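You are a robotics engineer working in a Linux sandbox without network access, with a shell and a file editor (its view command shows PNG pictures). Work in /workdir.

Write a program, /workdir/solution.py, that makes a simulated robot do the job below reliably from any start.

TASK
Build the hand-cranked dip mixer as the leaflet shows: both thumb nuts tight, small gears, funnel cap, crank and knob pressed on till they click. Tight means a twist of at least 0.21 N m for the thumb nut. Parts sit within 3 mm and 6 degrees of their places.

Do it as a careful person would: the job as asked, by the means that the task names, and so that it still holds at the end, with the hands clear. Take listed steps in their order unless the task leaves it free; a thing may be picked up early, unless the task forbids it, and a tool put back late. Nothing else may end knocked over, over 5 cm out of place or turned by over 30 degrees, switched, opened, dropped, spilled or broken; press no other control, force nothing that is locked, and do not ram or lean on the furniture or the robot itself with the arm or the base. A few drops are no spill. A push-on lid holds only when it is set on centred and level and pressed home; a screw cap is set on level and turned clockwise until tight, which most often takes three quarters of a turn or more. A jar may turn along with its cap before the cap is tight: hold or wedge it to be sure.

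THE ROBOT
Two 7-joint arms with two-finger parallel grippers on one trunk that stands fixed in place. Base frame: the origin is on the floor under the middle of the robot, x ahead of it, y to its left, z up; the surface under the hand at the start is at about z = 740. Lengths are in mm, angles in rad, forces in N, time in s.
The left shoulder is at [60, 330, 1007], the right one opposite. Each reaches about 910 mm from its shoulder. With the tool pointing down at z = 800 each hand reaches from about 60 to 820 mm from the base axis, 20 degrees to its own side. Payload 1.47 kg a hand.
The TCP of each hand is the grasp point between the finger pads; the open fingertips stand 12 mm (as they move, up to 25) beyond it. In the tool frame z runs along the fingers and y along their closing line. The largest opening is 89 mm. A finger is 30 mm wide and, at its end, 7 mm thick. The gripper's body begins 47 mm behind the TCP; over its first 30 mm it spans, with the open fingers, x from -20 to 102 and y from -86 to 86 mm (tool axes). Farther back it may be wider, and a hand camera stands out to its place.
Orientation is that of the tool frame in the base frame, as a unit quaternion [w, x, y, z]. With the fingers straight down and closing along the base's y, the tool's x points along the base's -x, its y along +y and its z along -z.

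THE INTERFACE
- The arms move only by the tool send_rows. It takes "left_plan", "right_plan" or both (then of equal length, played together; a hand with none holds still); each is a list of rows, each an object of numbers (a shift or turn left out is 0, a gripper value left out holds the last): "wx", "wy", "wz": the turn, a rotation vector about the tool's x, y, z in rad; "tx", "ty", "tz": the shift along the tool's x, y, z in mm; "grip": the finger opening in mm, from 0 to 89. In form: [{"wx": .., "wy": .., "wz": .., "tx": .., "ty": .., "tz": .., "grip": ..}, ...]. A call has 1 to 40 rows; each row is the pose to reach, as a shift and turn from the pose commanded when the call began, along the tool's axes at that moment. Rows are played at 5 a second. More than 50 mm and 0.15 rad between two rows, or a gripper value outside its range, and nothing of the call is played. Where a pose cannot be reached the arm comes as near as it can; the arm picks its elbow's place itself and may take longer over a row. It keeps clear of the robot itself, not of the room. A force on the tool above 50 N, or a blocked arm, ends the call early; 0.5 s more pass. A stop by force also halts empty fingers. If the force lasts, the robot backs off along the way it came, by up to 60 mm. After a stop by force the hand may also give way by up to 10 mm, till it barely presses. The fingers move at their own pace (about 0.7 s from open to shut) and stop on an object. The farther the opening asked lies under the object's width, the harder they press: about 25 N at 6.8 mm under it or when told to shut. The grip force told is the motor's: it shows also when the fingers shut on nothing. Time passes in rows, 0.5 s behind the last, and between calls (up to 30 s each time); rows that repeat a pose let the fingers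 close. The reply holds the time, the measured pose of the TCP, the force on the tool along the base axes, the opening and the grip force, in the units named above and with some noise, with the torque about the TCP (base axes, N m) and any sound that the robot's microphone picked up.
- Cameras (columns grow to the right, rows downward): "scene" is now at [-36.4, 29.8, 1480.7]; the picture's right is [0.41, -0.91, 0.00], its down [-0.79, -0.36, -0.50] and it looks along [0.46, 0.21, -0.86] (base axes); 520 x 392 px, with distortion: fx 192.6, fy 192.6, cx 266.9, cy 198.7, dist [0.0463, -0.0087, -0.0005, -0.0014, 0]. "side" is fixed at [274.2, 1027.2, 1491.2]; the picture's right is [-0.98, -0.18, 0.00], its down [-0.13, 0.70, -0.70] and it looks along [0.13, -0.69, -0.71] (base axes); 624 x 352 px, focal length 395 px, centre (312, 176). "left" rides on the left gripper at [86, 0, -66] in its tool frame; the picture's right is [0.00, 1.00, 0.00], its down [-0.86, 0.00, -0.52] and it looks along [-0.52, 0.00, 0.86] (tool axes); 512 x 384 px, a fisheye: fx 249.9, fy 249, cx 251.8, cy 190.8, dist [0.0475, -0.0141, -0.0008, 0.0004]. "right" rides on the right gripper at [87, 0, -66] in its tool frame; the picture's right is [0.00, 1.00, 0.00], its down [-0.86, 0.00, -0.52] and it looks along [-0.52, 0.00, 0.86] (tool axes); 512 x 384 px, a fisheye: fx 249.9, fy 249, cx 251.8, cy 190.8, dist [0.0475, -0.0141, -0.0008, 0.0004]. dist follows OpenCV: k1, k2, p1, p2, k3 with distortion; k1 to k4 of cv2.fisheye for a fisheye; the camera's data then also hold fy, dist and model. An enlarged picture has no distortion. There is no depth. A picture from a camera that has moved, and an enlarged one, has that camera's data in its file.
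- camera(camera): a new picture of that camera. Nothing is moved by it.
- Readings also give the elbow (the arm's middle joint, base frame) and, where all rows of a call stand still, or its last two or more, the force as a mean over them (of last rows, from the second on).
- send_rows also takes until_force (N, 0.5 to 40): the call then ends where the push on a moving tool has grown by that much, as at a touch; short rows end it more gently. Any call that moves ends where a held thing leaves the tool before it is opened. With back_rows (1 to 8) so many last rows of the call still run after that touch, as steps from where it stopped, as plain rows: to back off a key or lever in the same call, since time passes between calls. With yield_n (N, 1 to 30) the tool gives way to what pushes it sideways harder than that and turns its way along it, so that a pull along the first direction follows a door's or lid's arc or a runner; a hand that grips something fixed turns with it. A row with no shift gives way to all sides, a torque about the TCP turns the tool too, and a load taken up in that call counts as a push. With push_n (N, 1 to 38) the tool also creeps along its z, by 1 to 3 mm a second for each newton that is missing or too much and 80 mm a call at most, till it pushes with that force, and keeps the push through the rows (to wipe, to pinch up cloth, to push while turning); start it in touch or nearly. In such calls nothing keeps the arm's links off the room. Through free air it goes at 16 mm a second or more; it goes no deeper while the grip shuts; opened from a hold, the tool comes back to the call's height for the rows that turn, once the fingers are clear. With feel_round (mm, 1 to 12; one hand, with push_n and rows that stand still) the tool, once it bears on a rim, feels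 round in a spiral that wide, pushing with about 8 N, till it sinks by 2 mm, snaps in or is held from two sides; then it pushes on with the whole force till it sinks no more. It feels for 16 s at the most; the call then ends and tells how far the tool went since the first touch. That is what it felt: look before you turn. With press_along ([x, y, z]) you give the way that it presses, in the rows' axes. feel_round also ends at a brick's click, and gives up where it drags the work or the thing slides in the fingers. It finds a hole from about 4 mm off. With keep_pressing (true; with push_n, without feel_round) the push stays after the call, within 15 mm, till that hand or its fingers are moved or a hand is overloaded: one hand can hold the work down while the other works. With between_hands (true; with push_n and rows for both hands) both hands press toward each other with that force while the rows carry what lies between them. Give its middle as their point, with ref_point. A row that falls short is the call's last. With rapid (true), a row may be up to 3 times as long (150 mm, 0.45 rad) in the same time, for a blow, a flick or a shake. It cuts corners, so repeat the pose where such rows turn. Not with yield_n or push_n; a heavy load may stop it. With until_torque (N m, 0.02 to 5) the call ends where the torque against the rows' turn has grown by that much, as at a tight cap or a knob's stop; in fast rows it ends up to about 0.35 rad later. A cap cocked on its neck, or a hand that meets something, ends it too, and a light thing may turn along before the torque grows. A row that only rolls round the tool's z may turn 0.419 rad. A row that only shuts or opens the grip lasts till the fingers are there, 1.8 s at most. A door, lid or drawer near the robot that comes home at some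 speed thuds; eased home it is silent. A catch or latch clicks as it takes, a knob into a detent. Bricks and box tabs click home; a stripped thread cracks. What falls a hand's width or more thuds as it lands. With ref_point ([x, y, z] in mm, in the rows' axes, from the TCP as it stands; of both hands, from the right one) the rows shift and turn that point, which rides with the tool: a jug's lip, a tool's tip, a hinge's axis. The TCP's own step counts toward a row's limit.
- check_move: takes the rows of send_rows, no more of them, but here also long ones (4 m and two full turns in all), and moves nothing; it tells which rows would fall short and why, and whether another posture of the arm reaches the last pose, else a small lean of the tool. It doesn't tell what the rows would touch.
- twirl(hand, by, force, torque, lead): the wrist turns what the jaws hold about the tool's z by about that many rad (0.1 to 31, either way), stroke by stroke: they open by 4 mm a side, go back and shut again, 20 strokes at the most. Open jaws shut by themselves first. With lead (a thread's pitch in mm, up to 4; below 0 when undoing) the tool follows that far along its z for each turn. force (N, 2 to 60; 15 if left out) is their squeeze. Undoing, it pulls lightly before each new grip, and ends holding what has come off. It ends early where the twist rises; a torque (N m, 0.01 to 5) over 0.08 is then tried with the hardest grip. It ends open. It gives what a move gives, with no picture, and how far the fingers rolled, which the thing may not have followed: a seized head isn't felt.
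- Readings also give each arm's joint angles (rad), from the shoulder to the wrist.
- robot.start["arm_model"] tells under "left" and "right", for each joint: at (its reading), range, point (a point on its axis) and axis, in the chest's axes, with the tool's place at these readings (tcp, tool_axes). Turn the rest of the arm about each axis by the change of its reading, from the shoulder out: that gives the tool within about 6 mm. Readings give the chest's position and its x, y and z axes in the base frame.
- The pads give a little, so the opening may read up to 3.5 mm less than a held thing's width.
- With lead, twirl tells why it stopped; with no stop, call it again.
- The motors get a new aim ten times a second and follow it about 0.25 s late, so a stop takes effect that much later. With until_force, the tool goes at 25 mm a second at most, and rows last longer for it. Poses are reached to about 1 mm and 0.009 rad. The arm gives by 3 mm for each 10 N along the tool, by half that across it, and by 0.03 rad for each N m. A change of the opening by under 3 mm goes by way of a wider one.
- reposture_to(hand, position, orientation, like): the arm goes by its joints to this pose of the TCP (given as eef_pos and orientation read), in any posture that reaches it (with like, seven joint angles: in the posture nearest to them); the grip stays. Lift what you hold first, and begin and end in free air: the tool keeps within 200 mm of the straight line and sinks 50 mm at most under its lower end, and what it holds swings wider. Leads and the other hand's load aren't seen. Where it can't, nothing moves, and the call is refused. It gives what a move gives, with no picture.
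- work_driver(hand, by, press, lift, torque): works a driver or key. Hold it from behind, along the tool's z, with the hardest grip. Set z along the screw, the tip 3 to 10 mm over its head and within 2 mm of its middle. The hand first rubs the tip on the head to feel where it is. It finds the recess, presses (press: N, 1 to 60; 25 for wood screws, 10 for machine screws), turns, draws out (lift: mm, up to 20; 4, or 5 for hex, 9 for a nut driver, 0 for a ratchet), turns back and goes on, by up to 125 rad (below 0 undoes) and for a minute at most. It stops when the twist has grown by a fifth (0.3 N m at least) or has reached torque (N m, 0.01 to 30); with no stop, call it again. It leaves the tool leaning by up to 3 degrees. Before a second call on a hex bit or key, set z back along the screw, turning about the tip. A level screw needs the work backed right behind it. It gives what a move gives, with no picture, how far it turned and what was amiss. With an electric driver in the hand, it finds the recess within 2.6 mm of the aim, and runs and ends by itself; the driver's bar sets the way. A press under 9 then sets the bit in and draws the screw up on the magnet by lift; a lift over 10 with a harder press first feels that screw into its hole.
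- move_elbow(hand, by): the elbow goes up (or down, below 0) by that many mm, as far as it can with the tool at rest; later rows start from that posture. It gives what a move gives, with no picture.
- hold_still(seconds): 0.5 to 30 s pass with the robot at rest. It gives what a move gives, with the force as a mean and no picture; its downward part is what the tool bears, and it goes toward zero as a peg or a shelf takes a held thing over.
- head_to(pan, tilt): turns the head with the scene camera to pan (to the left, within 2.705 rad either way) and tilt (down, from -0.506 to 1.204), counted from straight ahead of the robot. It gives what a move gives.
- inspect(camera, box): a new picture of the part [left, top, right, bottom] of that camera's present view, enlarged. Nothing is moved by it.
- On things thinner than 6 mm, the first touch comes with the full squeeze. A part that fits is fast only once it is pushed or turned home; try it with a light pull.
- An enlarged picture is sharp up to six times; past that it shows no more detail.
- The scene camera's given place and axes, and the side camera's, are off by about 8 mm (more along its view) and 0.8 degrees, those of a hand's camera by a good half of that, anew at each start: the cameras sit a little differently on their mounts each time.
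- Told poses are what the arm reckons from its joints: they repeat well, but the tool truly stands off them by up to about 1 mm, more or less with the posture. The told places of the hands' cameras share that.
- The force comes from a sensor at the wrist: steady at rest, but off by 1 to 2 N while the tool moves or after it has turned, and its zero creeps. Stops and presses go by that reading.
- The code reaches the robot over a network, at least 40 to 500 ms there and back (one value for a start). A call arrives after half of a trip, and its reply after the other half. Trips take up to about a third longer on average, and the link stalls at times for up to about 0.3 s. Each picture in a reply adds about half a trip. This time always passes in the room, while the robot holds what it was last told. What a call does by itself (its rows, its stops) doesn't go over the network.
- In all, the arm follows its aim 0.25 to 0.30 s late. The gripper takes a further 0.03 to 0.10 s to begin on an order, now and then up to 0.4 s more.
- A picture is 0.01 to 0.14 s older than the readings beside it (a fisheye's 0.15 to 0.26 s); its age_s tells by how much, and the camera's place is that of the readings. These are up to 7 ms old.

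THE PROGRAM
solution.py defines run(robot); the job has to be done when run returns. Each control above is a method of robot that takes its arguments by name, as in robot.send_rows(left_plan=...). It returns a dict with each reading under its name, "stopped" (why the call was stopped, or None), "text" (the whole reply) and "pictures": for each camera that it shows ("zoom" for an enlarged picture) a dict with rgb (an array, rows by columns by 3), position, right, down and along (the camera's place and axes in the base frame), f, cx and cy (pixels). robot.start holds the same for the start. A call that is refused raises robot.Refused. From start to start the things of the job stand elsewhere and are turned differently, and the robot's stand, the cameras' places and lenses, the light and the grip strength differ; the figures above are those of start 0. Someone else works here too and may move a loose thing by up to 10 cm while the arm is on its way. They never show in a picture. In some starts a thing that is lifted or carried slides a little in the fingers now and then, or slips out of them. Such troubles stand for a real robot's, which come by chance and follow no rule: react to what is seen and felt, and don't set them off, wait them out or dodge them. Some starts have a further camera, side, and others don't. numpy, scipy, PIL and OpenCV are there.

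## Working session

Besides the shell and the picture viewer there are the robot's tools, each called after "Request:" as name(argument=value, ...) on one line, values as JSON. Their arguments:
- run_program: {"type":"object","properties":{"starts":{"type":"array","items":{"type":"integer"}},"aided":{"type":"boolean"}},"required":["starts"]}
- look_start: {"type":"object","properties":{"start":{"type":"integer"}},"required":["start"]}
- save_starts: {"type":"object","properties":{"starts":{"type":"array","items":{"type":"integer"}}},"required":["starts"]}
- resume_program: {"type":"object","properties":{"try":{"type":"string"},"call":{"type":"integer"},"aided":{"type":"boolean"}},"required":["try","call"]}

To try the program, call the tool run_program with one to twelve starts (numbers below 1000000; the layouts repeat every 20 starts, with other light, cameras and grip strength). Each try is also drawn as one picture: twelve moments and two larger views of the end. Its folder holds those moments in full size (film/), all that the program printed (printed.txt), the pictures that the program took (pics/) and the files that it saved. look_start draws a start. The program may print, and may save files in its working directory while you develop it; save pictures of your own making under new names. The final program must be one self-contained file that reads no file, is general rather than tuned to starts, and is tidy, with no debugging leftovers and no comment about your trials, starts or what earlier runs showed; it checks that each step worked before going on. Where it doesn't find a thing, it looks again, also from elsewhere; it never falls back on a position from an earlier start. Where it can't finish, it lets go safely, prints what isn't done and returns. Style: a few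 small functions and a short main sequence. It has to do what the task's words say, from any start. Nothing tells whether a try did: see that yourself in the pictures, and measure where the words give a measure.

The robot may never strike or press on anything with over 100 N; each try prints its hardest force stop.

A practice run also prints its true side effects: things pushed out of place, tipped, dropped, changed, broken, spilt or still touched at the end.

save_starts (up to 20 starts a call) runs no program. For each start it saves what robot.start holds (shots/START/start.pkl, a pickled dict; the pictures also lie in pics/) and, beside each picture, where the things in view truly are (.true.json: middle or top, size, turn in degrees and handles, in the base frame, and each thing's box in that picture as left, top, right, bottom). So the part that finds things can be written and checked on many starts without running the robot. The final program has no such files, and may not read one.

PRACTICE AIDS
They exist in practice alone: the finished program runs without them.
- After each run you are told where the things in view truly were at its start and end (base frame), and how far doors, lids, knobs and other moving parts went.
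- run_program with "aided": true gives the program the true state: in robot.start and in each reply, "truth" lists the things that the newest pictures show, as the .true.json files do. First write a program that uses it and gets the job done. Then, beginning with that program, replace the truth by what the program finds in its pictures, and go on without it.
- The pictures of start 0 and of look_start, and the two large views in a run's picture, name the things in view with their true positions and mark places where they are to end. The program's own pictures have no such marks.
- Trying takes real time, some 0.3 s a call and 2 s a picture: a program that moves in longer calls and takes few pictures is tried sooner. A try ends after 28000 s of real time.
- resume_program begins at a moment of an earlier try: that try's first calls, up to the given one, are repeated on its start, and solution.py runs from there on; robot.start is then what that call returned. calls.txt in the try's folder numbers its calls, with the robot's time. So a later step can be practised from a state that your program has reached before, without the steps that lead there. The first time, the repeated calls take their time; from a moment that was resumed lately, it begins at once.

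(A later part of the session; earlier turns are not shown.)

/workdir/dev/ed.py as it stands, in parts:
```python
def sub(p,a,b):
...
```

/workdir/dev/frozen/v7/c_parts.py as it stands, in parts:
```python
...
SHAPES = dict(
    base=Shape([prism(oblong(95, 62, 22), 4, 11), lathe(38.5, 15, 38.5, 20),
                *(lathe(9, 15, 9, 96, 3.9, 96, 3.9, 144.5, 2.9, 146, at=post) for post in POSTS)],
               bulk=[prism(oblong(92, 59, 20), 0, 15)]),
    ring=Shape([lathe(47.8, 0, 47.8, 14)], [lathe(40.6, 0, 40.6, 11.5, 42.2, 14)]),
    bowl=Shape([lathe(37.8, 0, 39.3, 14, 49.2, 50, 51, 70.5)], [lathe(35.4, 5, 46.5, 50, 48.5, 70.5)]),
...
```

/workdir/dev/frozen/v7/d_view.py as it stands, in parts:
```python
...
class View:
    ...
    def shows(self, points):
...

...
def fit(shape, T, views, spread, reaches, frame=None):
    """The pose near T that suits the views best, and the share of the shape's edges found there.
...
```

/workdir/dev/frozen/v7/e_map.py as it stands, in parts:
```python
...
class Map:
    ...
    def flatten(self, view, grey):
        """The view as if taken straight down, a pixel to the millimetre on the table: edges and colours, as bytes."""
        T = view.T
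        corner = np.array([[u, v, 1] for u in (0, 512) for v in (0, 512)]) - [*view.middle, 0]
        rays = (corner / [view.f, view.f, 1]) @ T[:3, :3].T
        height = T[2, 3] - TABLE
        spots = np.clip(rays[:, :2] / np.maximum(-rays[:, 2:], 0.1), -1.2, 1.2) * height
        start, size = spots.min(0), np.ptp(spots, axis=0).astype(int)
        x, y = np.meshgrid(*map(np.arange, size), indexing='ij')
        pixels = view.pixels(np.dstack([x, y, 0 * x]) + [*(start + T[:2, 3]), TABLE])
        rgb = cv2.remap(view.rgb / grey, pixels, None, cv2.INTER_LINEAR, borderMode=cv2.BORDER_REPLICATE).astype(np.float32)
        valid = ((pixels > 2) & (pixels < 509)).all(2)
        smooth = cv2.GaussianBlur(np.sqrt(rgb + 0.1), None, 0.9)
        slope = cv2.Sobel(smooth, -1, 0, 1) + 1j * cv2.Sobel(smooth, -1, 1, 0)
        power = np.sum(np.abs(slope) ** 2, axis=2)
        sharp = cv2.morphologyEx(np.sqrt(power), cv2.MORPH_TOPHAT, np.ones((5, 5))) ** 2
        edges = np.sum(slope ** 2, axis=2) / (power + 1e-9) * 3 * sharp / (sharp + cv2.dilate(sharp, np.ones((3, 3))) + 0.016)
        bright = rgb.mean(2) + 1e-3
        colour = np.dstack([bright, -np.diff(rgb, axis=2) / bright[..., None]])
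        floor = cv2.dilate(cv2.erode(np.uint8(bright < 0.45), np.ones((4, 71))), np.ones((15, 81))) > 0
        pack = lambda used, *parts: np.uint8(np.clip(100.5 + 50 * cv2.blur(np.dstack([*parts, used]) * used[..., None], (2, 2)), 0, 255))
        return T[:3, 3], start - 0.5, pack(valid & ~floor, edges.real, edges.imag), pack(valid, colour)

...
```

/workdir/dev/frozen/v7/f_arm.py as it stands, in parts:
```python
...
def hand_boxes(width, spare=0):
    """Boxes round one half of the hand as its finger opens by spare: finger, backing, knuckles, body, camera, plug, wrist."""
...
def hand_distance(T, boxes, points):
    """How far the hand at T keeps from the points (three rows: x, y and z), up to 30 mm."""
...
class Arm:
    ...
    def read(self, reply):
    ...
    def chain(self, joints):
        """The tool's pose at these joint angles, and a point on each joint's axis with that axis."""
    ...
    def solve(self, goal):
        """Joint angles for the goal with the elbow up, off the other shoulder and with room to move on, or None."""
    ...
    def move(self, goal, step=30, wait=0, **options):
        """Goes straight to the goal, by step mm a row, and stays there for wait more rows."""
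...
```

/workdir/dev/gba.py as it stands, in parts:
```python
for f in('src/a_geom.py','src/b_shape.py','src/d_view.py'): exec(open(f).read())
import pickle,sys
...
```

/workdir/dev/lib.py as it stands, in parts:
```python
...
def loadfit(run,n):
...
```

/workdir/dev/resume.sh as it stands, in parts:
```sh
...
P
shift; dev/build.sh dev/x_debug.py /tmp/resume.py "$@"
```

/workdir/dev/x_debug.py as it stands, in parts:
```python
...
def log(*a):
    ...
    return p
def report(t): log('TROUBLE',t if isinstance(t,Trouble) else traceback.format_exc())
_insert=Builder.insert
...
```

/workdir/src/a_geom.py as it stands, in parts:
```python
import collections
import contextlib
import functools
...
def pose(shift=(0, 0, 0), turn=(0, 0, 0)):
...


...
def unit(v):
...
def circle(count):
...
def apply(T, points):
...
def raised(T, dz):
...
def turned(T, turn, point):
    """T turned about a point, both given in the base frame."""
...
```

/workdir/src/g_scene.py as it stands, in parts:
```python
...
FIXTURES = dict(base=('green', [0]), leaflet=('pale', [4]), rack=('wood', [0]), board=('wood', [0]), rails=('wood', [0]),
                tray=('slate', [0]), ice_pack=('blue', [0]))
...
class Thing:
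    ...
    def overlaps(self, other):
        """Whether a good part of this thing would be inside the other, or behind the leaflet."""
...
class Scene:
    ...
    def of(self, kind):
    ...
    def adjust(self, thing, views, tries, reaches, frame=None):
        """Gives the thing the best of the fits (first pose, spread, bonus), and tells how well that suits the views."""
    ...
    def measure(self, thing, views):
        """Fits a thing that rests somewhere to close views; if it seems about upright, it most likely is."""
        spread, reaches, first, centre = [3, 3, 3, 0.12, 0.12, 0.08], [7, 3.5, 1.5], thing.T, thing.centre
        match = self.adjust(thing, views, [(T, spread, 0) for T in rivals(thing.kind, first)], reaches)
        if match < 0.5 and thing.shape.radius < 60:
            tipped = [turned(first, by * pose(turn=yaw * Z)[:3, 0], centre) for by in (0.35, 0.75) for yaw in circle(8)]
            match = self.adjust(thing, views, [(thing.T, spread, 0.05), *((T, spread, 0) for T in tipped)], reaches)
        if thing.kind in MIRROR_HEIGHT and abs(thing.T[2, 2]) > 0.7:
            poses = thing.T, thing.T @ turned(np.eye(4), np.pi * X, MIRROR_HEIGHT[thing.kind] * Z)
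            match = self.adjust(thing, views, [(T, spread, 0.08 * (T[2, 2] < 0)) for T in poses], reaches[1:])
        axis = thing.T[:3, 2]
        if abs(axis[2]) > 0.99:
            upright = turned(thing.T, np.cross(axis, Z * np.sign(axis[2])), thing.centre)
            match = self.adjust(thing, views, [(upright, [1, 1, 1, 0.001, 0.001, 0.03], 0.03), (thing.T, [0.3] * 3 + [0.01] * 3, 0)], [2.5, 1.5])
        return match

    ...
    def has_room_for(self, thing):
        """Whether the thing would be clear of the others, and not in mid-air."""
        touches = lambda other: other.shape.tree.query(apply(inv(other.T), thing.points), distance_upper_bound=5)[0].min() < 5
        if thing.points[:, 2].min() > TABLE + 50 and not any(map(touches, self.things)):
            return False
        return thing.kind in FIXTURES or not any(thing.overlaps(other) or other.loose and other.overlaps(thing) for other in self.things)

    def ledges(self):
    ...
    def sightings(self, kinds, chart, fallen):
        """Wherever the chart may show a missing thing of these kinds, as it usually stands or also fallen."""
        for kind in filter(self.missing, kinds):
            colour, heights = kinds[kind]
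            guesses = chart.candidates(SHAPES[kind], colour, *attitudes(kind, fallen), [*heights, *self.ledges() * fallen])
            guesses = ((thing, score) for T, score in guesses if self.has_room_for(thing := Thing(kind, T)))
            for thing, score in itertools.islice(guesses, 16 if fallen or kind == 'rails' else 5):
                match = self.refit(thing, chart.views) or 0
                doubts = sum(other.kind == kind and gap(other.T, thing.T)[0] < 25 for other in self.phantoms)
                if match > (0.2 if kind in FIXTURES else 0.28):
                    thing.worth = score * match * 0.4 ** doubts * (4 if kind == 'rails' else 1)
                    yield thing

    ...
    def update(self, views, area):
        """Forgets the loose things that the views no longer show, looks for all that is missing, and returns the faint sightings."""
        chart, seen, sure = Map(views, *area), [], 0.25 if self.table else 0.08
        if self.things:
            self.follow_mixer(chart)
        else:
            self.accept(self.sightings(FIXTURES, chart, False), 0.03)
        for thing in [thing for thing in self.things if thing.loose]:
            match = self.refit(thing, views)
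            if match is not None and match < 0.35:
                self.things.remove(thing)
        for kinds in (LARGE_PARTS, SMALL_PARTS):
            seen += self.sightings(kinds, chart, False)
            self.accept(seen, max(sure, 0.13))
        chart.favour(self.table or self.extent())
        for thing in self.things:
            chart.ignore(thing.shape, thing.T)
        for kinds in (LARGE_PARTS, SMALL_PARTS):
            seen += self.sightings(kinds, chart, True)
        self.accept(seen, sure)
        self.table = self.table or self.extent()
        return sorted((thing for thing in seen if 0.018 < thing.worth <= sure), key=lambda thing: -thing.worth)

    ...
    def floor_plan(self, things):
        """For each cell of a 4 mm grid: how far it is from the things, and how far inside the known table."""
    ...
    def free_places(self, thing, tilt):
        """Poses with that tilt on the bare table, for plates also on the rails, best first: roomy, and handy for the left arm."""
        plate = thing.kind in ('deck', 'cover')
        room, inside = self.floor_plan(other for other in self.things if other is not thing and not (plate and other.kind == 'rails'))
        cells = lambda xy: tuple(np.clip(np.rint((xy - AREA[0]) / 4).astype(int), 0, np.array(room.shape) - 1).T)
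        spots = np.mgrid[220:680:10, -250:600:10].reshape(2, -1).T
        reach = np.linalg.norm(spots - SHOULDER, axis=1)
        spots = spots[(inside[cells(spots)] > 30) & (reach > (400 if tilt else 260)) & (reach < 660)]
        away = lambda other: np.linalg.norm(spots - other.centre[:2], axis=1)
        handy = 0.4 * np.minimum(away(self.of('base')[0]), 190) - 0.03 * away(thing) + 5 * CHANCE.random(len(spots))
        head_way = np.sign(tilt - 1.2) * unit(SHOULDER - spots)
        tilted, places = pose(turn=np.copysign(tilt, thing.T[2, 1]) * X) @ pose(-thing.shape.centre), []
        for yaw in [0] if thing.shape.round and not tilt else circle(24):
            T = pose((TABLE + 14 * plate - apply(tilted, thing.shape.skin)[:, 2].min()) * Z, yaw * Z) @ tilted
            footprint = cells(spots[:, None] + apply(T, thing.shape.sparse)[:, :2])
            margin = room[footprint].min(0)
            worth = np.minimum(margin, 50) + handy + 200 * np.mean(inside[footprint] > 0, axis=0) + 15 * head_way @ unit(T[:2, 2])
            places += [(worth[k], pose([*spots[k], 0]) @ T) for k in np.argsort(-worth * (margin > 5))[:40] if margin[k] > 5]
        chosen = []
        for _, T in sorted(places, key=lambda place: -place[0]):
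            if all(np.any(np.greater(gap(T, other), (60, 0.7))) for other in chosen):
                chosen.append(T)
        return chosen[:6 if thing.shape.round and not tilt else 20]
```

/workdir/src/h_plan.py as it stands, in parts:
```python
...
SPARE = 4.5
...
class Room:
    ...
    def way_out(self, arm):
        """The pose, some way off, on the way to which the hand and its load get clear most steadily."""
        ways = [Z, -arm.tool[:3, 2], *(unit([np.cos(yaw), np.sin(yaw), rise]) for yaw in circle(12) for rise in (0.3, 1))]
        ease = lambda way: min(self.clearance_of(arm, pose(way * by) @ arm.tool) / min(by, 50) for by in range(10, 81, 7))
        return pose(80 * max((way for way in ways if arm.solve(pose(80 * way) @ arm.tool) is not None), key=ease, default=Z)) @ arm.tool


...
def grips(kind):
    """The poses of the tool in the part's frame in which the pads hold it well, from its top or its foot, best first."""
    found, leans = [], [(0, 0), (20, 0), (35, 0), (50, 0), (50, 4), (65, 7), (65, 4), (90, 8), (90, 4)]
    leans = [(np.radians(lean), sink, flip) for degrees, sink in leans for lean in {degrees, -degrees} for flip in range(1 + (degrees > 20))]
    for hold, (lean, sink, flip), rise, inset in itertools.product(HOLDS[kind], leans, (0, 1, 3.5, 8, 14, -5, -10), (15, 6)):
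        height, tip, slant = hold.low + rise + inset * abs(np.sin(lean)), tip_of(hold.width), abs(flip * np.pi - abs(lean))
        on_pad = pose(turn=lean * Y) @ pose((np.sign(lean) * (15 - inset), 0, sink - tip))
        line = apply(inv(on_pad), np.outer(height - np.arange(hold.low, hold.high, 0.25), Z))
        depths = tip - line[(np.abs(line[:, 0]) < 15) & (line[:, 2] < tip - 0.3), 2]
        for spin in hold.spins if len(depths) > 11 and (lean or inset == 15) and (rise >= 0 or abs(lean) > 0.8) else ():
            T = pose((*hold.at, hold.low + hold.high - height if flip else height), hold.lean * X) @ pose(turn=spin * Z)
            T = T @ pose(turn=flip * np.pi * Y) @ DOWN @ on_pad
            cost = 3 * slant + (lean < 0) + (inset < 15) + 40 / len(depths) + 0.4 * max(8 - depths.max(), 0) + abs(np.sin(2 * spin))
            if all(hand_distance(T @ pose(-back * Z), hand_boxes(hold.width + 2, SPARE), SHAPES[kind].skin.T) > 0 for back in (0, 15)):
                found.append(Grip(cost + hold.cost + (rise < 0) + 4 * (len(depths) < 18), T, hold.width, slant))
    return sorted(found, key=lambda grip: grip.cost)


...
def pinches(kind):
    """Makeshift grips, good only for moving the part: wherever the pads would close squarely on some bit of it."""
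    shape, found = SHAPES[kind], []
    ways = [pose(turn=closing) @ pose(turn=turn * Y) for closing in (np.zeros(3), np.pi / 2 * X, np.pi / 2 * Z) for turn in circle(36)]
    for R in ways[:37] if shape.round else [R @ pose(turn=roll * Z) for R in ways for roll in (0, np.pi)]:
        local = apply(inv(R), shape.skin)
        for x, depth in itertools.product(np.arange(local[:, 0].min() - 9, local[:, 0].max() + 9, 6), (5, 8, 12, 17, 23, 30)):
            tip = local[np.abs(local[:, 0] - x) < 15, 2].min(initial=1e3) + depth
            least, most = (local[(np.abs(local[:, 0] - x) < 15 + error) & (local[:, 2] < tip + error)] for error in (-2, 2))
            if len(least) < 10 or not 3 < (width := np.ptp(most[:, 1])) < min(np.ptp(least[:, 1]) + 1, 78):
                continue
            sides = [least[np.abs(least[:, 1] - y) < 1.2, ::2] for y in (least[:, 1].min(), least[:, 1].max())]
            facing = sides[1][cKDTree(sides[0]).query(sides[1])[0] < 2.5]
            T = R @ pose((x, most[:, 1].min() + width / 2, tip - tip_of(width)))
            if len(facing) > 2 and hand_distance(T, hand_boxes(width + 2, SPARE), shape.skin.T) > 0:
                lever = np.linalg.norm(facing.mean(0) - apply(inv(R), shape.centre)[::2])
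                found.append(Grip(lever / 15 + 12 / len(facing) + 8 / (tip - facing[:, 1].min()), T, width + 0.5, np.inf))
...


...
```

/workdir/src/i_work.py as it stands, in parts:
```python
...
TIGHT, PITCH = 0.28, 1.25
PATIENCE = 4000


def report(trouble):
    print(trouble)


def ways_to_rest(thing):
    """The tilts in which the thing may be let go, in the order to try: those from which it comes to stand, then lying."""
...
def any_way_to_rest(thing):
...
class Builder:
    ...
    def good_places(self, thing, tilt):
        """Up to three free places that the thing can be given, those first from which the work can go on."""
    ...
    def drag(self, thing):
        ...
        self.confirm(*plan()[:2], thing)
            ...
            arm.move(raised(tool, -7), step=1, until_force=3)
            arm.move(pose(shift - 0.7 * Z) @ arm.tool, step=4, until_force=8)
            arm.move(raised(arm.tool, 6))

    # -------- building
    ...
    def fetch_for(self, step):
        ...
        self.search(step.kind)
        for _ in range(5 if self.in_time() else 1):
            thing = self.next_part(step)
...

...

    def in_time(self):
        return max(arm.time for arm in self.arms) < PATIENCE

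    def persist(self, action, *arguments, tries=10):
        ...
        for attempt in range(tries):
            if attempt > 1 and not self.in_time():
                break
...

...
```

View /workdir/dev/o2.png

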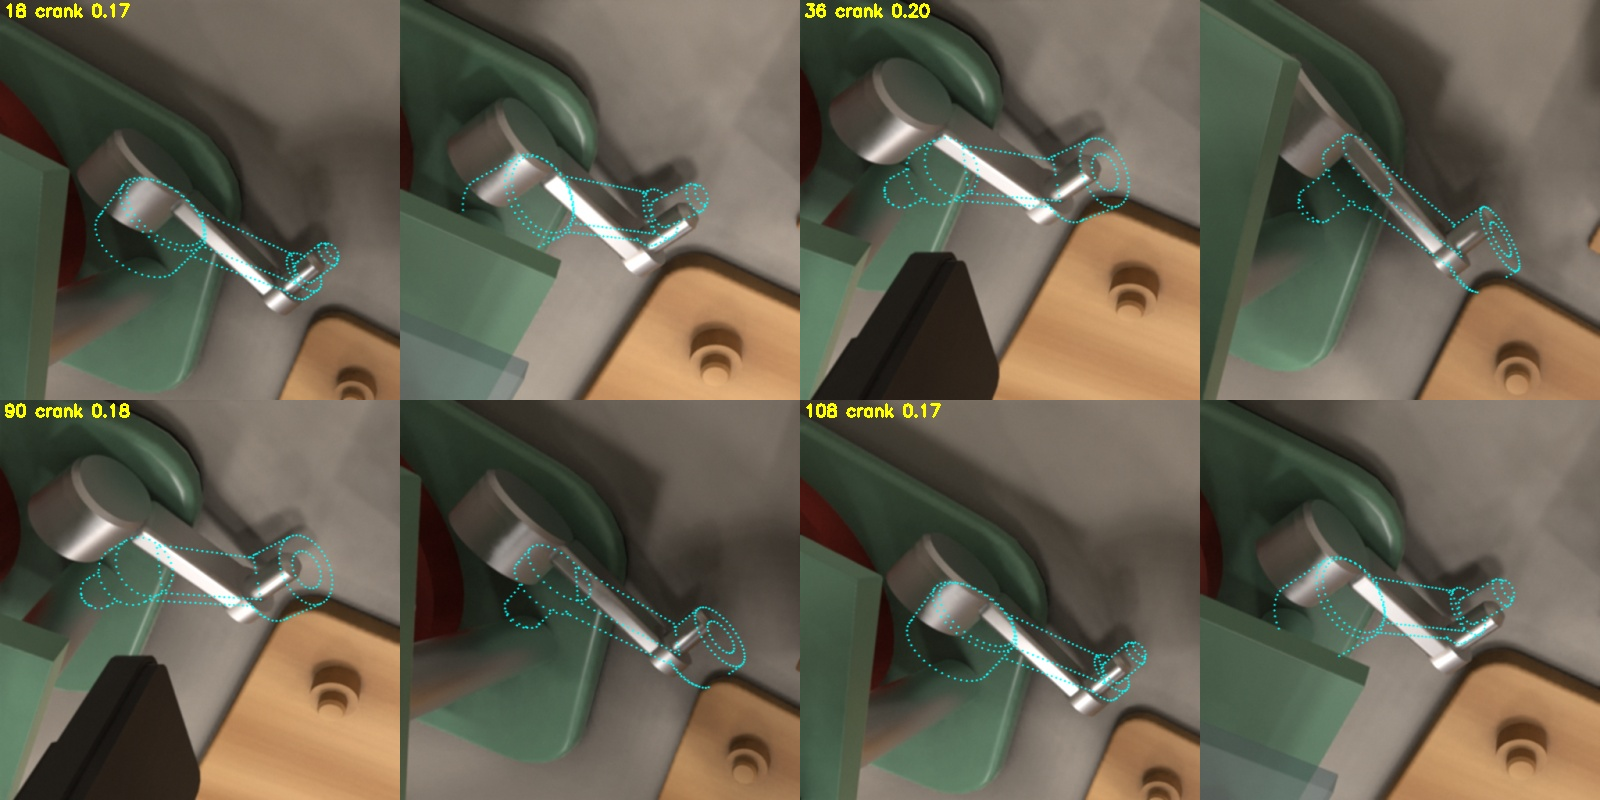

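View /workdir/dev/o.png

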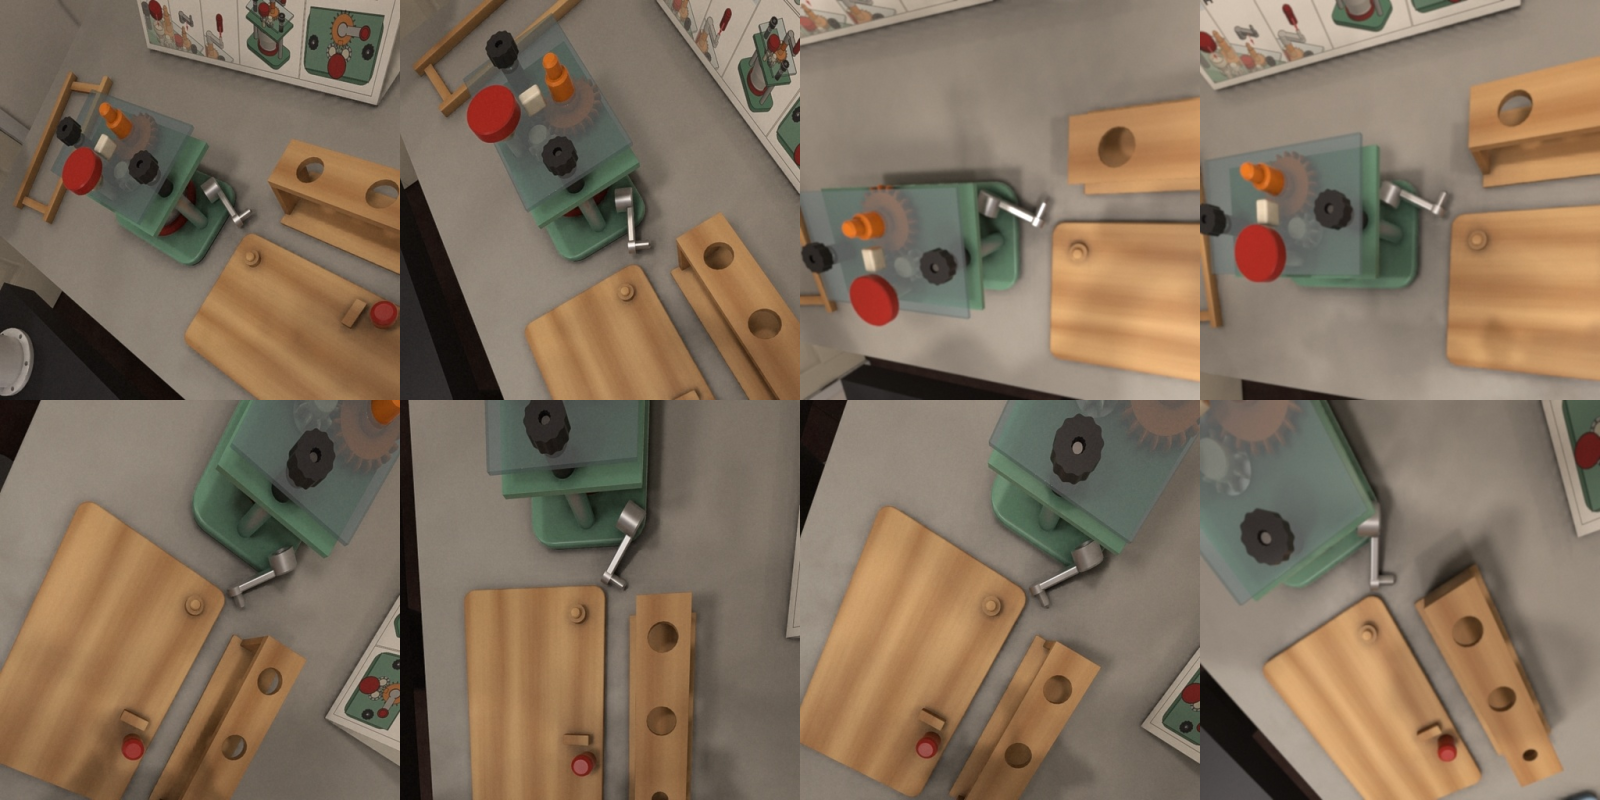

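```bash
cd /workdir; export OMP_NUM_THREADS=1 OPENBLAS_NUM_THREADS=1; cat > /tmp/c.py <<'E'
exec(open('/workdir/dev/lib.py').read())
import re
def cases(run,pat='bears_out'):
    L=open(glob.glob(f'/workdir/runs/{run}*/log.txt')[0]).read().split('\n');out=[];on=0
    for l in L:
        if pat in l: on=1
        elif on and 'fit#' in l: out.append(int(re.findall(r'fit#(\d+)',l)[0]));on=0
    return out
def go(run,n):
    k,T,T2,spread,reaches,frame,vs,_=loadfit(run,n);S=SHAPES[k];c=apply(T,S.centre);t=time.time()
    best=lambda Ts,r=reaches:max((fit(S,A,vs,spread,r) for A in Ts),key=lambda e:e[1])
    a=best([T]);tipped=[turned(T,by*pose(turn=yaw*Z)[:3,0],c) for by in(.35,.75) for yaw in circle(8)]
    b=max(a,best(tipped),key=lambda e:e[1])
    sh=best([pose(s)@T for s in 7*unit(np.array([p for p in itertools.product((-1,0,1),repeat=3) if np.abs(p).sum() in(1,3)]))])
    sh2=max(b,best([pose(s)@b[0] for s in 7*unit(np.array([p for p in itertools.product((-1,0,1),repeat=3) if np.abs(p).sum() in(1,3)]))]),key=lambda e:e[1])
    w=best([T],[14,7,3.5,1.5])
    print(run,n,k,c.round(),'plain %.2f tipped %.2f shifted %.2f shifted-after %.2f wide %.2f'%(a[1],b[1],sh[1],sh2[1],w[1]),'%.1fs'%(time.time()-t))
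for run in ['023_start125']+[f'021_start{s}' for s in(138,120,128,130,133,135,137,139,121)]:
    for n in cases(run)[:6]: go(run,n)
E
python3 /tmp/c.py
```

```text
023_start125 1 crank [480.  68. 763.] plain 0.25 tipped 0.31 shifted 0.49 shifted-after 0.32 wide 0.25 4.6s
023_start125 19 crank [469.  59. 763.] plain 0.19 tipped 0.27 shifted 0.21 shifted-after 0.28 wide 0.18 4.1s
023_start125 37 crank [472.  66. 772.] plain 0.14 tipped 0.20 shifted 0.21 shifted-after 0.23 wide 0.15 4.2s
023_start125 55 crank [487.  75. 772.] plain 0.20 tipped 0.21 shifted 0.20 shifted-after 0.21 wide 0.21 4.8s
023_start125 73 crank [468.  58. 764.] plain 0.19 tipped 0.21 shifted 0.21 shifted-after 0.23 wide 0.21 4.0s
023_start125 91 crank [480.  70. 764.] plain 0.24 tipped 0.43 shifted 0.44 shifted-after 0.44 wide 0.44 4.3s
021_start138 18 cap [ 451. -510.  750.] plain 0.10 tipped 0.14 shifted 0.14 shifted-after 0.16 wide 0.12 3.0s
021_start138 38 cap [ 436. -512.  753.] plain 0.11 tipped 0.19 shifted 0.15 shifted-after 0.22 wide 0.11 3.4s
021_start138 56 whisk [561.  11. 761.] plain 0.41 tipped 0.41 shifted 0.41 shifted-after 0.41 wide 0.41 4.0s
021_start138 74 cap [ 414. -503.  777.] plain 0.18 tipped 0.27 shifted 0.28 shifted-after 0.34 wide 0.27 3.2s
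021_start138 92 cap [ 470. -503.  778.] plain 0.23 tipped 0.25 shifted 0.26 shifted-after 0.27 wide 0.21 3.3s
021_start120 15 whisk [404.  98. 753.] plain 0.47 tipped 0.48 shifted 0.46 shifted-after 0.48 wide 0.47 3.9s
021_start128 321 washer [305. 181. 744.] plain 0.19 tipped 0.26 shifted 0.22 shifted-after 0.27 wide 0.20 2.8s
021_start130 15 cover [515. 353. 764.] plain 0.52 tipped 0.52 shifted 0.52 shifted-after 0.52 wide 0.52 3.9s
```

```bash
cd /workdir; export OMP_NUM_THREADS=1 OPENBLAS_NUM_THREADS=1; python3 - <<'E'
exec(open('/workdir/dev/ed.py').read())
sub('src/g_scene.py',"""            match = self.adjust(thing, views, [(thing.T, spread, 0.05), *((T, spread, 0) for T in tipped)], reaches)
""","""            shifted = [pose(7 * unit(way)) @ first for way in itertools.product((-1, 0, 1), repeat=3) if sum(way) % 2]
            match = self.adjust(thing, views, [(thing.T, spread, 0.05), *((T, spread, 0) for T in tipped + shifted)], reaches)
""")
sub('src/g_scene.py',"0.4 ** doubts *","0.4 ** min(doubts, 2) *")
sub('src/i_work.py',"""            arm.move(pose(shift - 0.7 * Z) @ arm.tool, step=4, until_force=8)
            arm.move(raised(arm.tool, 6))
""","""            arm.move(raised(arm.tool, -1.8))
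            arm.move(pose(shift - 0.5 * Z) @ arm.tool, step=4, until_force=10)
            arm.move(raised(arm.tool, 8))
""")
E
diff dev/frozen/v7/h_plan.py src/h_plan.py | head -5; for f in dev/frozen/v7/*.py; do diff $f src/$(basename $f) | grep -c '^[<>]'; done; diff dev/frozen/v7/i_work.py src/i_work.py; cat src/d_view.py
```

```text
36a37,42
>     def way_out(self, arm):
>         """The pose, some way off, on the way to which the hand and its load get clear most steadily."""
>         ways = [Z, -arm.tool[:3, 2], *(unit([np.cos(yaw), np.sin(yaw), rise]) for yaw in circle(12) for rise in (0.3, 1))]
>         ease = lambda way: min(self.clearance_of(arm, pose(way * by) @ arm.tool) / min(by, 50) for by in range(10, 81, 7))
2
0
0
0
0
0
24
63
87
20,22c20,21
< def steepest_grip(kind):
<     """How far the hand may lean from the part's axis while it builds the part in."""
<     return 0 if kind == 'nut' else 0.4 if kind in CLICKING else np.pi
---
> def any_way_to_rest(thing):
>     return [*ways_to_rest(thing), angle(thing.T[:3, 2], Z)]
73,75c72,74
<     def scan(self, point):
<         """Looks afresh at what is round the point."""
<         middle = np.clip(point[:2], (310, -350), (560, 600))
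---
>     def scan(self, point, aside=0):
>         """Looks afresh at what is round the point, from above it or from so far aside."""
>         middle = np.clip((point + aside)[:2], (310, -350), (560, 600))
143a143,147
>     def confirm(self, arm, tool, thing):
>         if self.examine(arm, tool, thing) < 0.3:
>             self.scene.forget(thing)
>             raise Trouble(f'the {thing.kind} is not where it was')
> 
145c149
<         """Measures how the thing sits in the fingers: much as before or, if that suits the picture far better, slid or swung."""
---
>         """Measures how the load sits in the fingers: much as before or, if that suits far better, slid or swung. Tells if it saw it."""
153,155c157,160
<         arm.held = inv(arm.tool) @ thing.T
<         if match < 0.25:
<             raise Trouble(f'the {thing.kind} is not in the fingers as it should be')
---
>         if match > 0.25:
>             arm.held = inv(arm.tool) @ thing.T
>         thing.T = arm.tool @ arm.held
>         return match > 0.25
159c164
<     def fetch(self, thing, seats, steepest=np.pi):
---
>     def fetch(self, thing, seats, repertoire):
161c166
<         plan = choose(self.arms, thing, seats, self.room(thing), steepest, self.whim)
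---
>         plan = choose(self.arms, thing, seats, self.room(thing), repertoire, self.whim)
164,167c169,170
<             if self.examine(plan.arm, plan.take @ plan.grip.T, thing) < 0.3:
<                 self.scene.forget(thing)
<                 raise Trouble(f'the {thing.kind} is not where it was')
<             plan = choose([plan.arm], thing, seats, self.room(thing), steepest, self.whim)
---
>             self.confirm(plan.arm, plan.take @ plan.grip.T, thing)
>             plan = choose([plan.arm], thing, seats, self.room(thing), repertoire, self.whim)
186c189
<         if not max(grip.width - 4.5, 0.5) < arm.width < grip.width + 2.5:
---
>         if not max(0.75 * grip.width - 2, 0.5) < arm.width < grip.width + 2.5:
192a196,197
>         if grip.slant == np.inf:
>             arm.move(self.room().way_out(arm), step=6, until_force=8)
194c199,200
<         self.examine_load(arm)
---
>         if not self.examine_load(arm):
>             raise Trouble(f'the {thing.kind} is not in the fingers as it should be')
211,212c217,218
<     def lower(self, arm, seat, force):
<         """Brings the load over the seat and lowers it till it bears."""
---
>     def bring_over(self, arm, seat):
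>         """Carries the load to just above the seat; tells whether it is still seen in the fingers."""
214c220,223
<         self.examine_load(arm)
---
>         return self.examine_load(arm)
> 
>     def lower(self, arm, seat, force):
>         """Lowers the load onto the seat till it bears."""
236c245
<         choices = itertools.chain([places], (self.scene.free_places(thing, tilt) for tilt in ways_to_rest(thing)))
---
>         choices = itertools.chain([places], (self.scene.free_places(thing, tilt) for tilt in any_way_to_rest(thing)))
240a250
>             self.bring_over(arm, seat)
249c259
<         return choose(self.arms, thing, [seat], room, steepest_grip(thing.kind)) or any(
---
>         return choose(self.arms, thing, [seat], room, fitting_grips) or any(
268,269c278,280
<         for tilt in ways_to_rest(thing):
<             if (places := self.good_places(thing, tilt)) and (arm := self.fetch(thing, places)):
---
>         for places, repertoire in itertools.chain(((self.good_places(thing, tilt), grips) for tilt in ways_to_rest(thing)),
>                                                   ((self.scene.free_places(thing, tilt), pinches) for tilt in any_way_to_rest(thing))):
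>             if places and (arm := self.fetch(thing, places, repertoire)):
272c283,298
<         raise Trouble(f'the {thing.kind} cannot be taken')
---
>         if self.whim:
>             self.drag(thing)
>         raise Trouble(f'the {thing.kind} cannot be taken where it was')
> 
>     def drag(self, thing):
>         """Draws a thing that the fingers cannot close on towards the open, with their tips on top of it."""
>         plan = lambda: fingertip_pull(self.arms, thing, self.scene.slides(thing), self.room(thing), self.whim)
>         self.confirm(*plan()[:2], thing)
>         arm, tool, shift = plan()
>         arm.grip(0)
>         self.travel(arm, self.room().backed(arm, tool, -tool[:3, 2]))
>         if not arm.move(raised(tool, 3), step=5, until_force=5)['stopped']:
>             arm.move(raised(tool, -7), step=1, until_force=3)
>             arm.move(raised(arm.tool, -1.8))
>             arm.move(pose(shift - 0.5 * Z) @ arm.tool, step=4, until_force=10)
>             arm.move(raised(arm.tool, 8))
289a316,318
>         for end in self.scene.of('base')[0].T[:3, 0] * [[-1], [1]]:
>             if not self.scene.loose(kind):
>                 self.scan(self.scene.of('base')[0].centre + 70 * end, 230 * end)
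306c335
<             if not self.scene.on_top_of(thing) and (arm := self.fetch(thing, [self.scene.seat(step)[0]], steepest_grip(step.kind))):
---
>             if not self.scene.on_top_of(thing) and (arm := self.fetch(thing, [self.scene.seat(step)[0]], fitting_grips)):
329a359,360
>         if not self.bring_over(arm, seat):
>             raise Trouble(f'the {step.kind} is not in the fingers as it should be')
425c456
<     if builder.persist(builder.get_bearings, tries=3):
---
>     if builder.persist(builder.get_bearings, tries=5):


# ---------------------------------------------------------------- pictures, and fitting shapes to them

EDGE_ERROR = 0.06


def unhidden(points, eye, blockers):
    seen = np.ones(len(points), bool)
    for shape, T in blockers:
        seen[seen] = ~shape.hides(apply(inv(T), points[seen]), apply(inv(T), eye))
    return seen


class View:
    """An enlarged picture of a hand's camera; riders on the hand and other blockers are (shape, pose) pairs."""

    def __init__(self, picture, eye, mount, riders):
        axes = np.transpose([picture[name] for name in ('right', 'down', 'along')])
        self.told = pose(eye, Rotation.from_matrix(axes).as_rotvec())
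        self.f, self.middle = picture['f'], np.array([picture['cx'], picture['cy']])
        self.rgb, self.mount, self.riders, self.blockers, self.noise = picture['rgb'], mount, riders, [], {}

    @property
    def T(self):
        return self.told @ self.mount

    def pixels(self, points):
        local = apply(inv(self.T), points)
        return (self.f * local[..., :2] / np.maximum(local[..., 2:], 1) + self.middle).astype(np.float32)

    def shows(self, points):
        pixels = self.pixels(points)
        seen = ((pixels > 4) & (pixels < np.array(self.rgb.shape[1::-1]) - 4)).all(-1)
        seen[seen] = unhidden(points[seen], self.T[:3, 3], self.riders + self.blockers)
        return seen

    def slopes(self, pixels, across, blur):
        """How steeply the colour changes across the given directions, more than along them."""
        def gradients(image):
            smooth = cv2.GaussianBlur(image.astype(np.float32), None, 0.8 * scale)
            return [cv2.Sobel(smooth, -1, 1 - k, k, scale=scale / 8) for k in (0, 1)]

        scale = 2 ** (max(0, round(2 * np.log2(blur / 0.8))) / 2)
        if scale not in self.noise:
            self.noise[scale] = 0.7 + 2 * np.median(np.linalg.norm(gradients(self.rgb)[0][::7, ::7], axis=2))
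        low = np.maximum(pixels.min((0, 1)) - 4 * scale, 0).astype(int)
        high = (pixels.max((0, 1)) + 4 * scale).astype(int)
        gx, gy = (cv2.remap(g, np.float32(pixels - low), None, cv2.INTER_LINEAR)
                  for g in gradients(self.rgb[low[1]:high[1], low[0]:high[0]]))
        u, v = across.T[:, :, None, None]
        excess = np.linalg.norm(gx * u + gy * v, axis=2) - np.linalg.norm(gx * v - gy * u, axis=2)
        return np.maximum(excess, 0) / self.noise[scale]


def edge_profiles(view, shape, T, reach):
    """The visible edge points, their normals, and how edge-like the picture is along these (0 to 1)."""
    eye = view.T[:3, 3]
    lines = shape.outline(apply(inv(T), eye))
    lines = lines[view.shows(apply(T, lines[:, :3]))]
    if len(lines) < 10:
        return None
    points = apply(T, lines[:, :3])
    normals = unit(np.cross(lines[:, 3:] @ T[:3, :3].T, points - eye))
    pixel = np.mean(np.linalg.norm(points - eye, axis=1)) / view.f
    step = max(reach / 16, 0.7 * pixel)
    pixels = view.pixels(points[:, None] + normals[:, None] * np.arange(-20, 21)[:, None] * step)
    slopes = ndimage.white_tophat(view.slopes(pixels, unit(pixels[:, -1] - pixels[:, 0]), step / pixel), (1, 11))
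    profiles = slopes / np.hypot(ndimage.maximum_filter1d(slopes, 7), 1.5)
    profiles[:, [0, -1]] = 0
    return points, normals / step, profiles


def sampled(profiles, steps):
    """Each profile's values at its row of steps from the middle."""
    whole, part = np.divmod(np.clip(steps + 20, 0, 39.99).astype(np.float32), 1)
    whole = np.arange(len(profiles))[:, None] * 41 + whole.astype(int)
    return profiles.take(whole) * (1 - part) + profiles.take(whole + 1) * part


def best_change(profiles, effects, spread, so_far):
    """The change that puts most edge points on edges: a random search that narrows down, then least squares.

    effects tells how many profile steps each point moves for each number of the change."""
    some = CHANCE.permutation(len(profiles))[:30 * len(spread) + 150]
    changes, prior = np.zeros((len(spread), 1)), np.diag(spread ** -2.0)
    for size in 6 * 0.68 ** np.arange(8):
        root = np.linalg.cholesky(inv(effects[some].T @ effects[some] / len(some) / size ** 2 + prior))
        parents = changes[:, CHANCE.integers(changes.shape[1], size=160)]
        changes = np.c_[changes, parents + root @ CHANCE.normal(size=parents.shape) * CHANCE.uniform(0.1, 0.8, 160)]
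        match = sampled(profiles[some], effects[some] @ changes).mean(0)
        changes = changes[:, np.argsort(0.015 * np.log1p(((so_far + changes.T) / spread) ** 2).sum(1) - match)[:12]]
    change, near = changes[:, 0], np.arange(-3, 3.1, 0.5)
    for _ in range(6):
        weights = sampled(profiles, (effects @ change)[:, None] + near) ** 4 * np.exp(-near ** 2 / 4) + 1e-9
        weights /= weights.sum() * np.mean(np.sum(effects[:, :3] ** 2, axis=1)) * EDGE_ERROR ** 2
        change = change + np.linalg.solve(effects.T * weights.sum(1) @ effects + prior,
                                          1.5 * effects.T @ (weights @ near) - prior @ (so_far + change))
    return change, sampled(profiles, (effects @ change)[:, None])[:, 0]


def agreement(found, normals):
    """The share of the edges that is found, which counts for little if all those found run the same way."""
    shares = np.linalg.solve(normals.T @ normals + 1e-6 * np.eye(2), normals.T * found @ normals)
    return 2 * np.linalg.det(shares) / (np.trace(shares) + 1e-9)


def fit(shape, T, views, spread, reaches, frame=None):
    """The pose near T that suits the views best, and the share of the shape's edges found there.

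    spread: how far it may shift along and turn about the axes of frame (six numbers). With six more
    for the camera's mount, the mount that the views share is corrected in place."""
    frame = pose(apply(T, shape.centre)) if frame is None else frame
    spread, total, start = np.array(spread, float), np.zeros(len(spread)), T
    for reach in reaches:
        profiles, effects = [], []
        for view in views:
            if edges := edge_profiles(view, shape, T, reach):
                points, normals, profile = edges
                effect = [sign * np.c_[normals @ F[:3, :3], np.cross(points - F[:3, 3], normals) @ F[:3, :3]]
                          for sign, F in ((1, pose(frame[:3, :3] @ total[:3]) @ frame), (-1, view.T))]
                profiles.append(profile)
                effects.append(np.hstack(effect)[:, :len(spread)])
        if not profiles:
            return T, 0.0
        change, found = best_change(np.vstack(profiles), np.vstack(effects), spread, total)
        total += change
        T = frame @ pose(total[:3], total[3:6]) @ inv(frame) @ start
        if len(spread) > 6:
            views[0].mount[:] = views[0].mount @ pose(change[6:9], change[9:])
    return T, agreement(found, np.vstack(effects)[:, :3] @ frame[:2, :3].T)
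```

```bash
cd /workdir; sed -n '1,3p;150,156p' runs/021_start130/calls.txt | cut -c1-260; ls runs/021_start130/pics | head -4; ls runs/021_start130/pics | wc -l; cat runs/021_start130/pics/$(ls runs/021_start130/pics | grep json | sed -n 40p); awk '{ if (length($0)>130) print FILENAME": "FNR": "length($0) }' src/*.py; head -45 src/b_shape.py; grep -c . runs/021_start1*/calls.txt
```

```text
1 2.5 s reposture_to
2 4.1 s reposture_to
3 5.9 s reposture_to
150 242.3 s hold_still
151 242.7 s inspect
152 256.4 s send_rows
153 258.7 s reposture_to
154 260.0 s hold_still
155 260.4 s inspect
156 262.2 s reposture_to
000_left.json
000_left.png
000_right.json
000_right.png
484
{"position": [492.5, -384.8, 865.8], "right": [0.0592, -0.9983, 0.0059], "down": [-0.7024, -0.0375, 0.7108], "along": [-0.7094, -0.0462, -0.7034], "f": 519.4, "cx": 70.1, "cy": 327.4, "age_s": 0.214}src/e_map.py: 48: 137
src/g_scene.py: 156: 145
src/g_scene.py: 197: 137
src/g_scene.py: 223: 133
src/g_scene.py: 267: 134
src/h_plan.py: 41: 136
src/h_plan.py: 48: 141
src/h_plan.py: 57: 132
src/h_plan.py: 58: 135
src/h_plan.py: 77: 135
src/h_plan.py: 159: 131
src/h_plan.py: 172: 132
src/i_work.py: 114: 135
src/i_work.py: 149: 136
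src/i_work.py: 279: 135


# ---------------------------------------------------------------- shapes of the parts

def lathe(*profile, at=(0, 0)):
    """A turned solid; the profile lists radius, height, radius, height, ... from the bottom up."""
    return 'lathe', np.array(at, float), np.reshape(profile, (-1, 2)).astype(float)


def prism(outline, bottom, top):
    return 'prism', np.array(outline, float), (bottom, top)


def wire(*points):
    return 'wire', np.array(points, float), None


def oblong(half_x, half_y, corner=0.0, at=(0, 0)):
    arc = np.linspace(0, np.pi / 2, 7 if corner else 1)
    return np.vstack([np.c_[np.cos(arc + k * np.pi / 2), np.sin(arc + k * np.pi / 2)] * corner
                      + np.multiply(signs, (half_x - corner, half_y - corner))
                      for k, signs in enumerate(((1, 1), (-1, 1), (-1, -1), (1, -1)))]) + at


def lobed(radius, depth, count):
    turn = circle(8 * count)
    return np.c_[np.cos(turn), np.sin(turn)] * (radius + depth * np.cos(count * turn))[:, None]


def along(path, spacing):
    """Evenly spread points on a polyline, with their tangents."""
    steps = np.diff(path, axis=0)
    ends = np.r_[0, np.cumsum(np.linalg.norm(steps, axis=1))]
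    count = max(1, int(ends[-1] / spacing))
    s = (np.arange(count) + 0.5) * ends[-1] / count
    i = np.searchsorted(ends, s) - 1
    return np.hstack([path[i] + unit(steps[i]) * (s - ends[i])[:, None], unit(steps[i])])


class Shape:
    """Solids less bores. Smooth solids show only their contours, and bulk only hides and takes up room."""
    CELL = 0.5

    def __init__(self, solids, bores=(), smooth=(), bulk=(), lobes=0):
        self.solids = (*solids, *smooth)
runs/021_start120/calls.txt:1123
runs/021_start121/calls.txt:949
runs/021_start125/calls.txt:1167
runs/021_start128/calls.txt:942
runs/021_start130/calls.txt:1050
runs/021_start133/calls.txt:917
runs/021_start135/calls.txt:1304
runs/021_start137/calls.txt:927
runs/021_start138/calls.txt:1272
runs/021_start139/calls.txt:938
```

```bash
cd /workdir; export OMP_NUM_THREADS=1 OPENBLAS_NUM_THREADS=1; python3 - <<'E'
exec(open('/workdir/dev/ed.py').read())
sub('src/a_geom.py',"import collections\n",'''"""Builds the hand-cranked dip mixer, step by step as its leaflet shows.

The hands' cameras find the parts by fitting their shapes to the pictures. Each part is measured from close by,
gripped, measured again in the fingers, brought home by feel, and checked. A step that fails is begun again.
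"""
import collections
''')
sub('src/i_work.py','''PATIENCE = 4000


def report(trouble):
    print(trouble)
''','''PATIENCE = 3000  # seconds after which a step gets only two attempts
''')
sub('src/i_work.py',"""    def in_time(self):
        return max(arm.time for arm in self.arms) < PATIENCE
""","""    @property
    def time(self):
        return max(arm.time for arm in self.arms)
""")
sub('src/i_work.py',"5 if self.in_time() else 1","5 if self.time < PATIENCE else 1")
sub('src/i_work.py',"attempt > 1 and not self.in_time()","attempt > 1 and self.time > PATIENCE")
sub('src/i_work.py',"report(trouble)","print(f'{self.time:.0f} s: {trouble}')")
sub('src/e_map.py',"""        pack = lambda used, *parts: np.uint8(np.clip(100.5 + 50 * cv2.blur(np.dstack([*parts, used]) * used[..., None], (2, 2)), 0, 255))
""","""        masked = lambda used, parts: cv2.blur(np.dstack([*parts, used]) * used[..., None], (2, 2))
        pack = lambda used, *parts: np.uint8(np.clip(100.5 + 50 * masked(used, parts), 0, 255))
""")
sub('src/g_scene.py',"""            match = self.adjust(thing, views, [(upright, [1, 1, 1, 0.001, 0.001, 0.03], 0.03), (thing.T, [0.3] * 3 + [0.01] * 3, 0)], [2.5, 1.5])
""","""            tries = [(upright, [1, 1, 1, 0.001, 0.001, 0.03], 0.03), (thing.T, [0.3] * 3 + [0.01] * 3, 0)]
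            match = self.adjust(thing, views, tries, [2.5, 1.5])
""")
sub('src/g_scene.py',"""        return thing.kind in FIXTURES or not any(thing.overlaps(other) or other.loose and other.overlaps(thing) for other in self.things)
""","""        clashes = lambda other: thing.overlaps(other) or other.loose and other.overlaps(thing)
        return thing.kind in FIXTURES or not any(map(clashes, self.things))
""")
sub('src/g_scene.py','"""Forgets the loose things that the views no longer show, looks for all that is missing, and returns the faint sightings."""','"""Forgets loose things that the views no longer show, looks for the missing ones, and returns faint sightings."""')
sub('src/g_scene.py',"""        room, inside = self.floor_plan(other for other in self.things if other is not thing and not (plate and other.kind == 'rails'))
""","""        but = [thing, *self.of('rails') * plate]
        room, inside = self.floor_plan(other for other in self.things if other not in but)
""")
sub('src/h_plan.py',"""        return pose(80 * max((way for way in ways if arm.solve(pose(80 * way) @ arm.tool) is not None), key=ease, default=Z)) @ arm.tool
""","""        ways = [way for way in ways if arm.solve(pose(80 * way) @ arm.tool) is not None]
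        return pose(80 * max(ways, key=ease, default=Z)) @ arm.tool
""")
sub('src/h_plan.py',"""    leans = [(np.radians(lean), sink, flip) for degrees, sink in leans for lean in {degrees, -degrees} for flip in range(1 + (degrees > 20))]
""","""    leans = [(np.radians(lean), sink, flip) for degrees, sink in leans for lean in {degrees, -degrees}
             for flip in range(1 + (degrees > 20))]
""")
sub('src/h_plan.py',"""            if all(hand_distance(T @ pose(-back * Z), hand_boxes(hold.width + 2, SPARE), SHAPES[kind].skin.T) > 0 for back in (0, 15)):
""","""            boxes = hand_boxes(hold.width + 2, SPARE)
            if all(hand_distance(T @ pose(-back * Z), boxes, SHAPES[kind].skin.T) > 0 for back in (0, 15)):
""")
sub('src/h_plan.py',"""    ways = [pose(turn=closing) @ pose(turn=turn * Y) for closing in (np.zeros(3), np.pi / 2 * X, np.pi / 2 * Z) for turn in circle(36)]
""","""    ways = [pose(turn=np.pi / 2 * axis) @ pose(turn=turn * Y) for axis in (0 * X, X, Z) for turn in circle(36)]
""")
sub('src/i_work.py','"""Measures how the load sits in the fingers: much as before or, if that suits far better, slid or swung. Tells if it saw it."""','"""Measures how the load sits in the fingers: much as before, or else slid or swung. Tells whether it was seen."""')
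sub('src/i_work.py',"""        for places, repertoire in itertools.chain(((self.good_places(thing, tilt), grips) for tilt in ways_to_rest(thing)),
                                                  ((self.scene.free_places(thing, tilt), pinches) for tilt in any_way_to_rest(thing))):
""","""        proper = ((self.good_places(thing, tilt), grips) for tilt in ways_to_rest(thing))
        makeshift = ((self.scene.free_places(thing, tilt), pinches) for tilt in any_way_to_rest(thing))
        for places, repertoire in itertools.chain(proper, makeshift):
""")
sub('dev/x_debug.py',"def report(t): log('TROUBLE',t if isinstance(t,Trouble) else traceback.format_exc())","""import builtins
def print(*a,**k):
    t=sys.exc_info()[1]
    if not k and isinstance(t,Exception): log('TROUBLE',t if isinstance(t,Trouble) else traceback.format_exc())
    builtins.print(*a,**k)""")
E
awk '{ if (length($0)>130) print FILENAME": "FNR": "$0 }' src/*.py; dev/build.sh; python3 dev/t_pinch.py 021_start125:16_937:crank 021_start128:07_734:washer
```

```text
src/h_plan.py: 59:             cost = 3 * slant + (lean < 0) + (inset < 15) + 40 / len(depths) + 0.4 * max(8 - depths.max(), 0) + abs(np.sin(2 * spin))
src/h_plan.py: 162:         options = (arm.solve(pose(inward * (pull + more) + (level - T[2, 3]) * Z) @ T) for more in (0, 30, -30, 60, 100, 150, 220))
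src/h_plan.py: 175:     for pull, level in itertools.product((0, 100), (0, 860, 900, 950, 1000, 1050, 1100, 1170)[2 * (gap(arm.tool, goal)[0] > 220):]):
src/i_work.py: 110:         guesses = Map(views, (250, -150), (750, 400)).candidates(SHAPES['base'], 'green', *attitudes('base', False), range(-10, 11, 5))
1619 solution.py
021_start125:16_937:crank [484.11  73.97 764.45] 8718 pinches 3.5s
  tilt 12 3.5s None
  tilt 25 3.5s None
  tilt 90 3.7s left cost 13.4 own 6.5 w 7.5 tool z [ 0.23  0.45 -0.86] at [472.46  58.73 792.14]
   way [ 0.   -0.71  0.71] [ 1.56  6.97 10.69 13.47 16.68 15.05 14.75 14.58 15.  ]
021_start128:07_734:washer [627.65   8.75 754.73] 791 pinches 0.2s
  tilt 28 2.5s None
  tilt 57 4.4s left cost 5.9 own 1.6 w 5.5 tool z [-0.   -0.02 -1.  ] at [621.04   9.64 782.06]
   way [0. 0. 1.] [ 0.39  8.31 13.28 18.4  23.37 28.28 30.   30.   30.  ]
```

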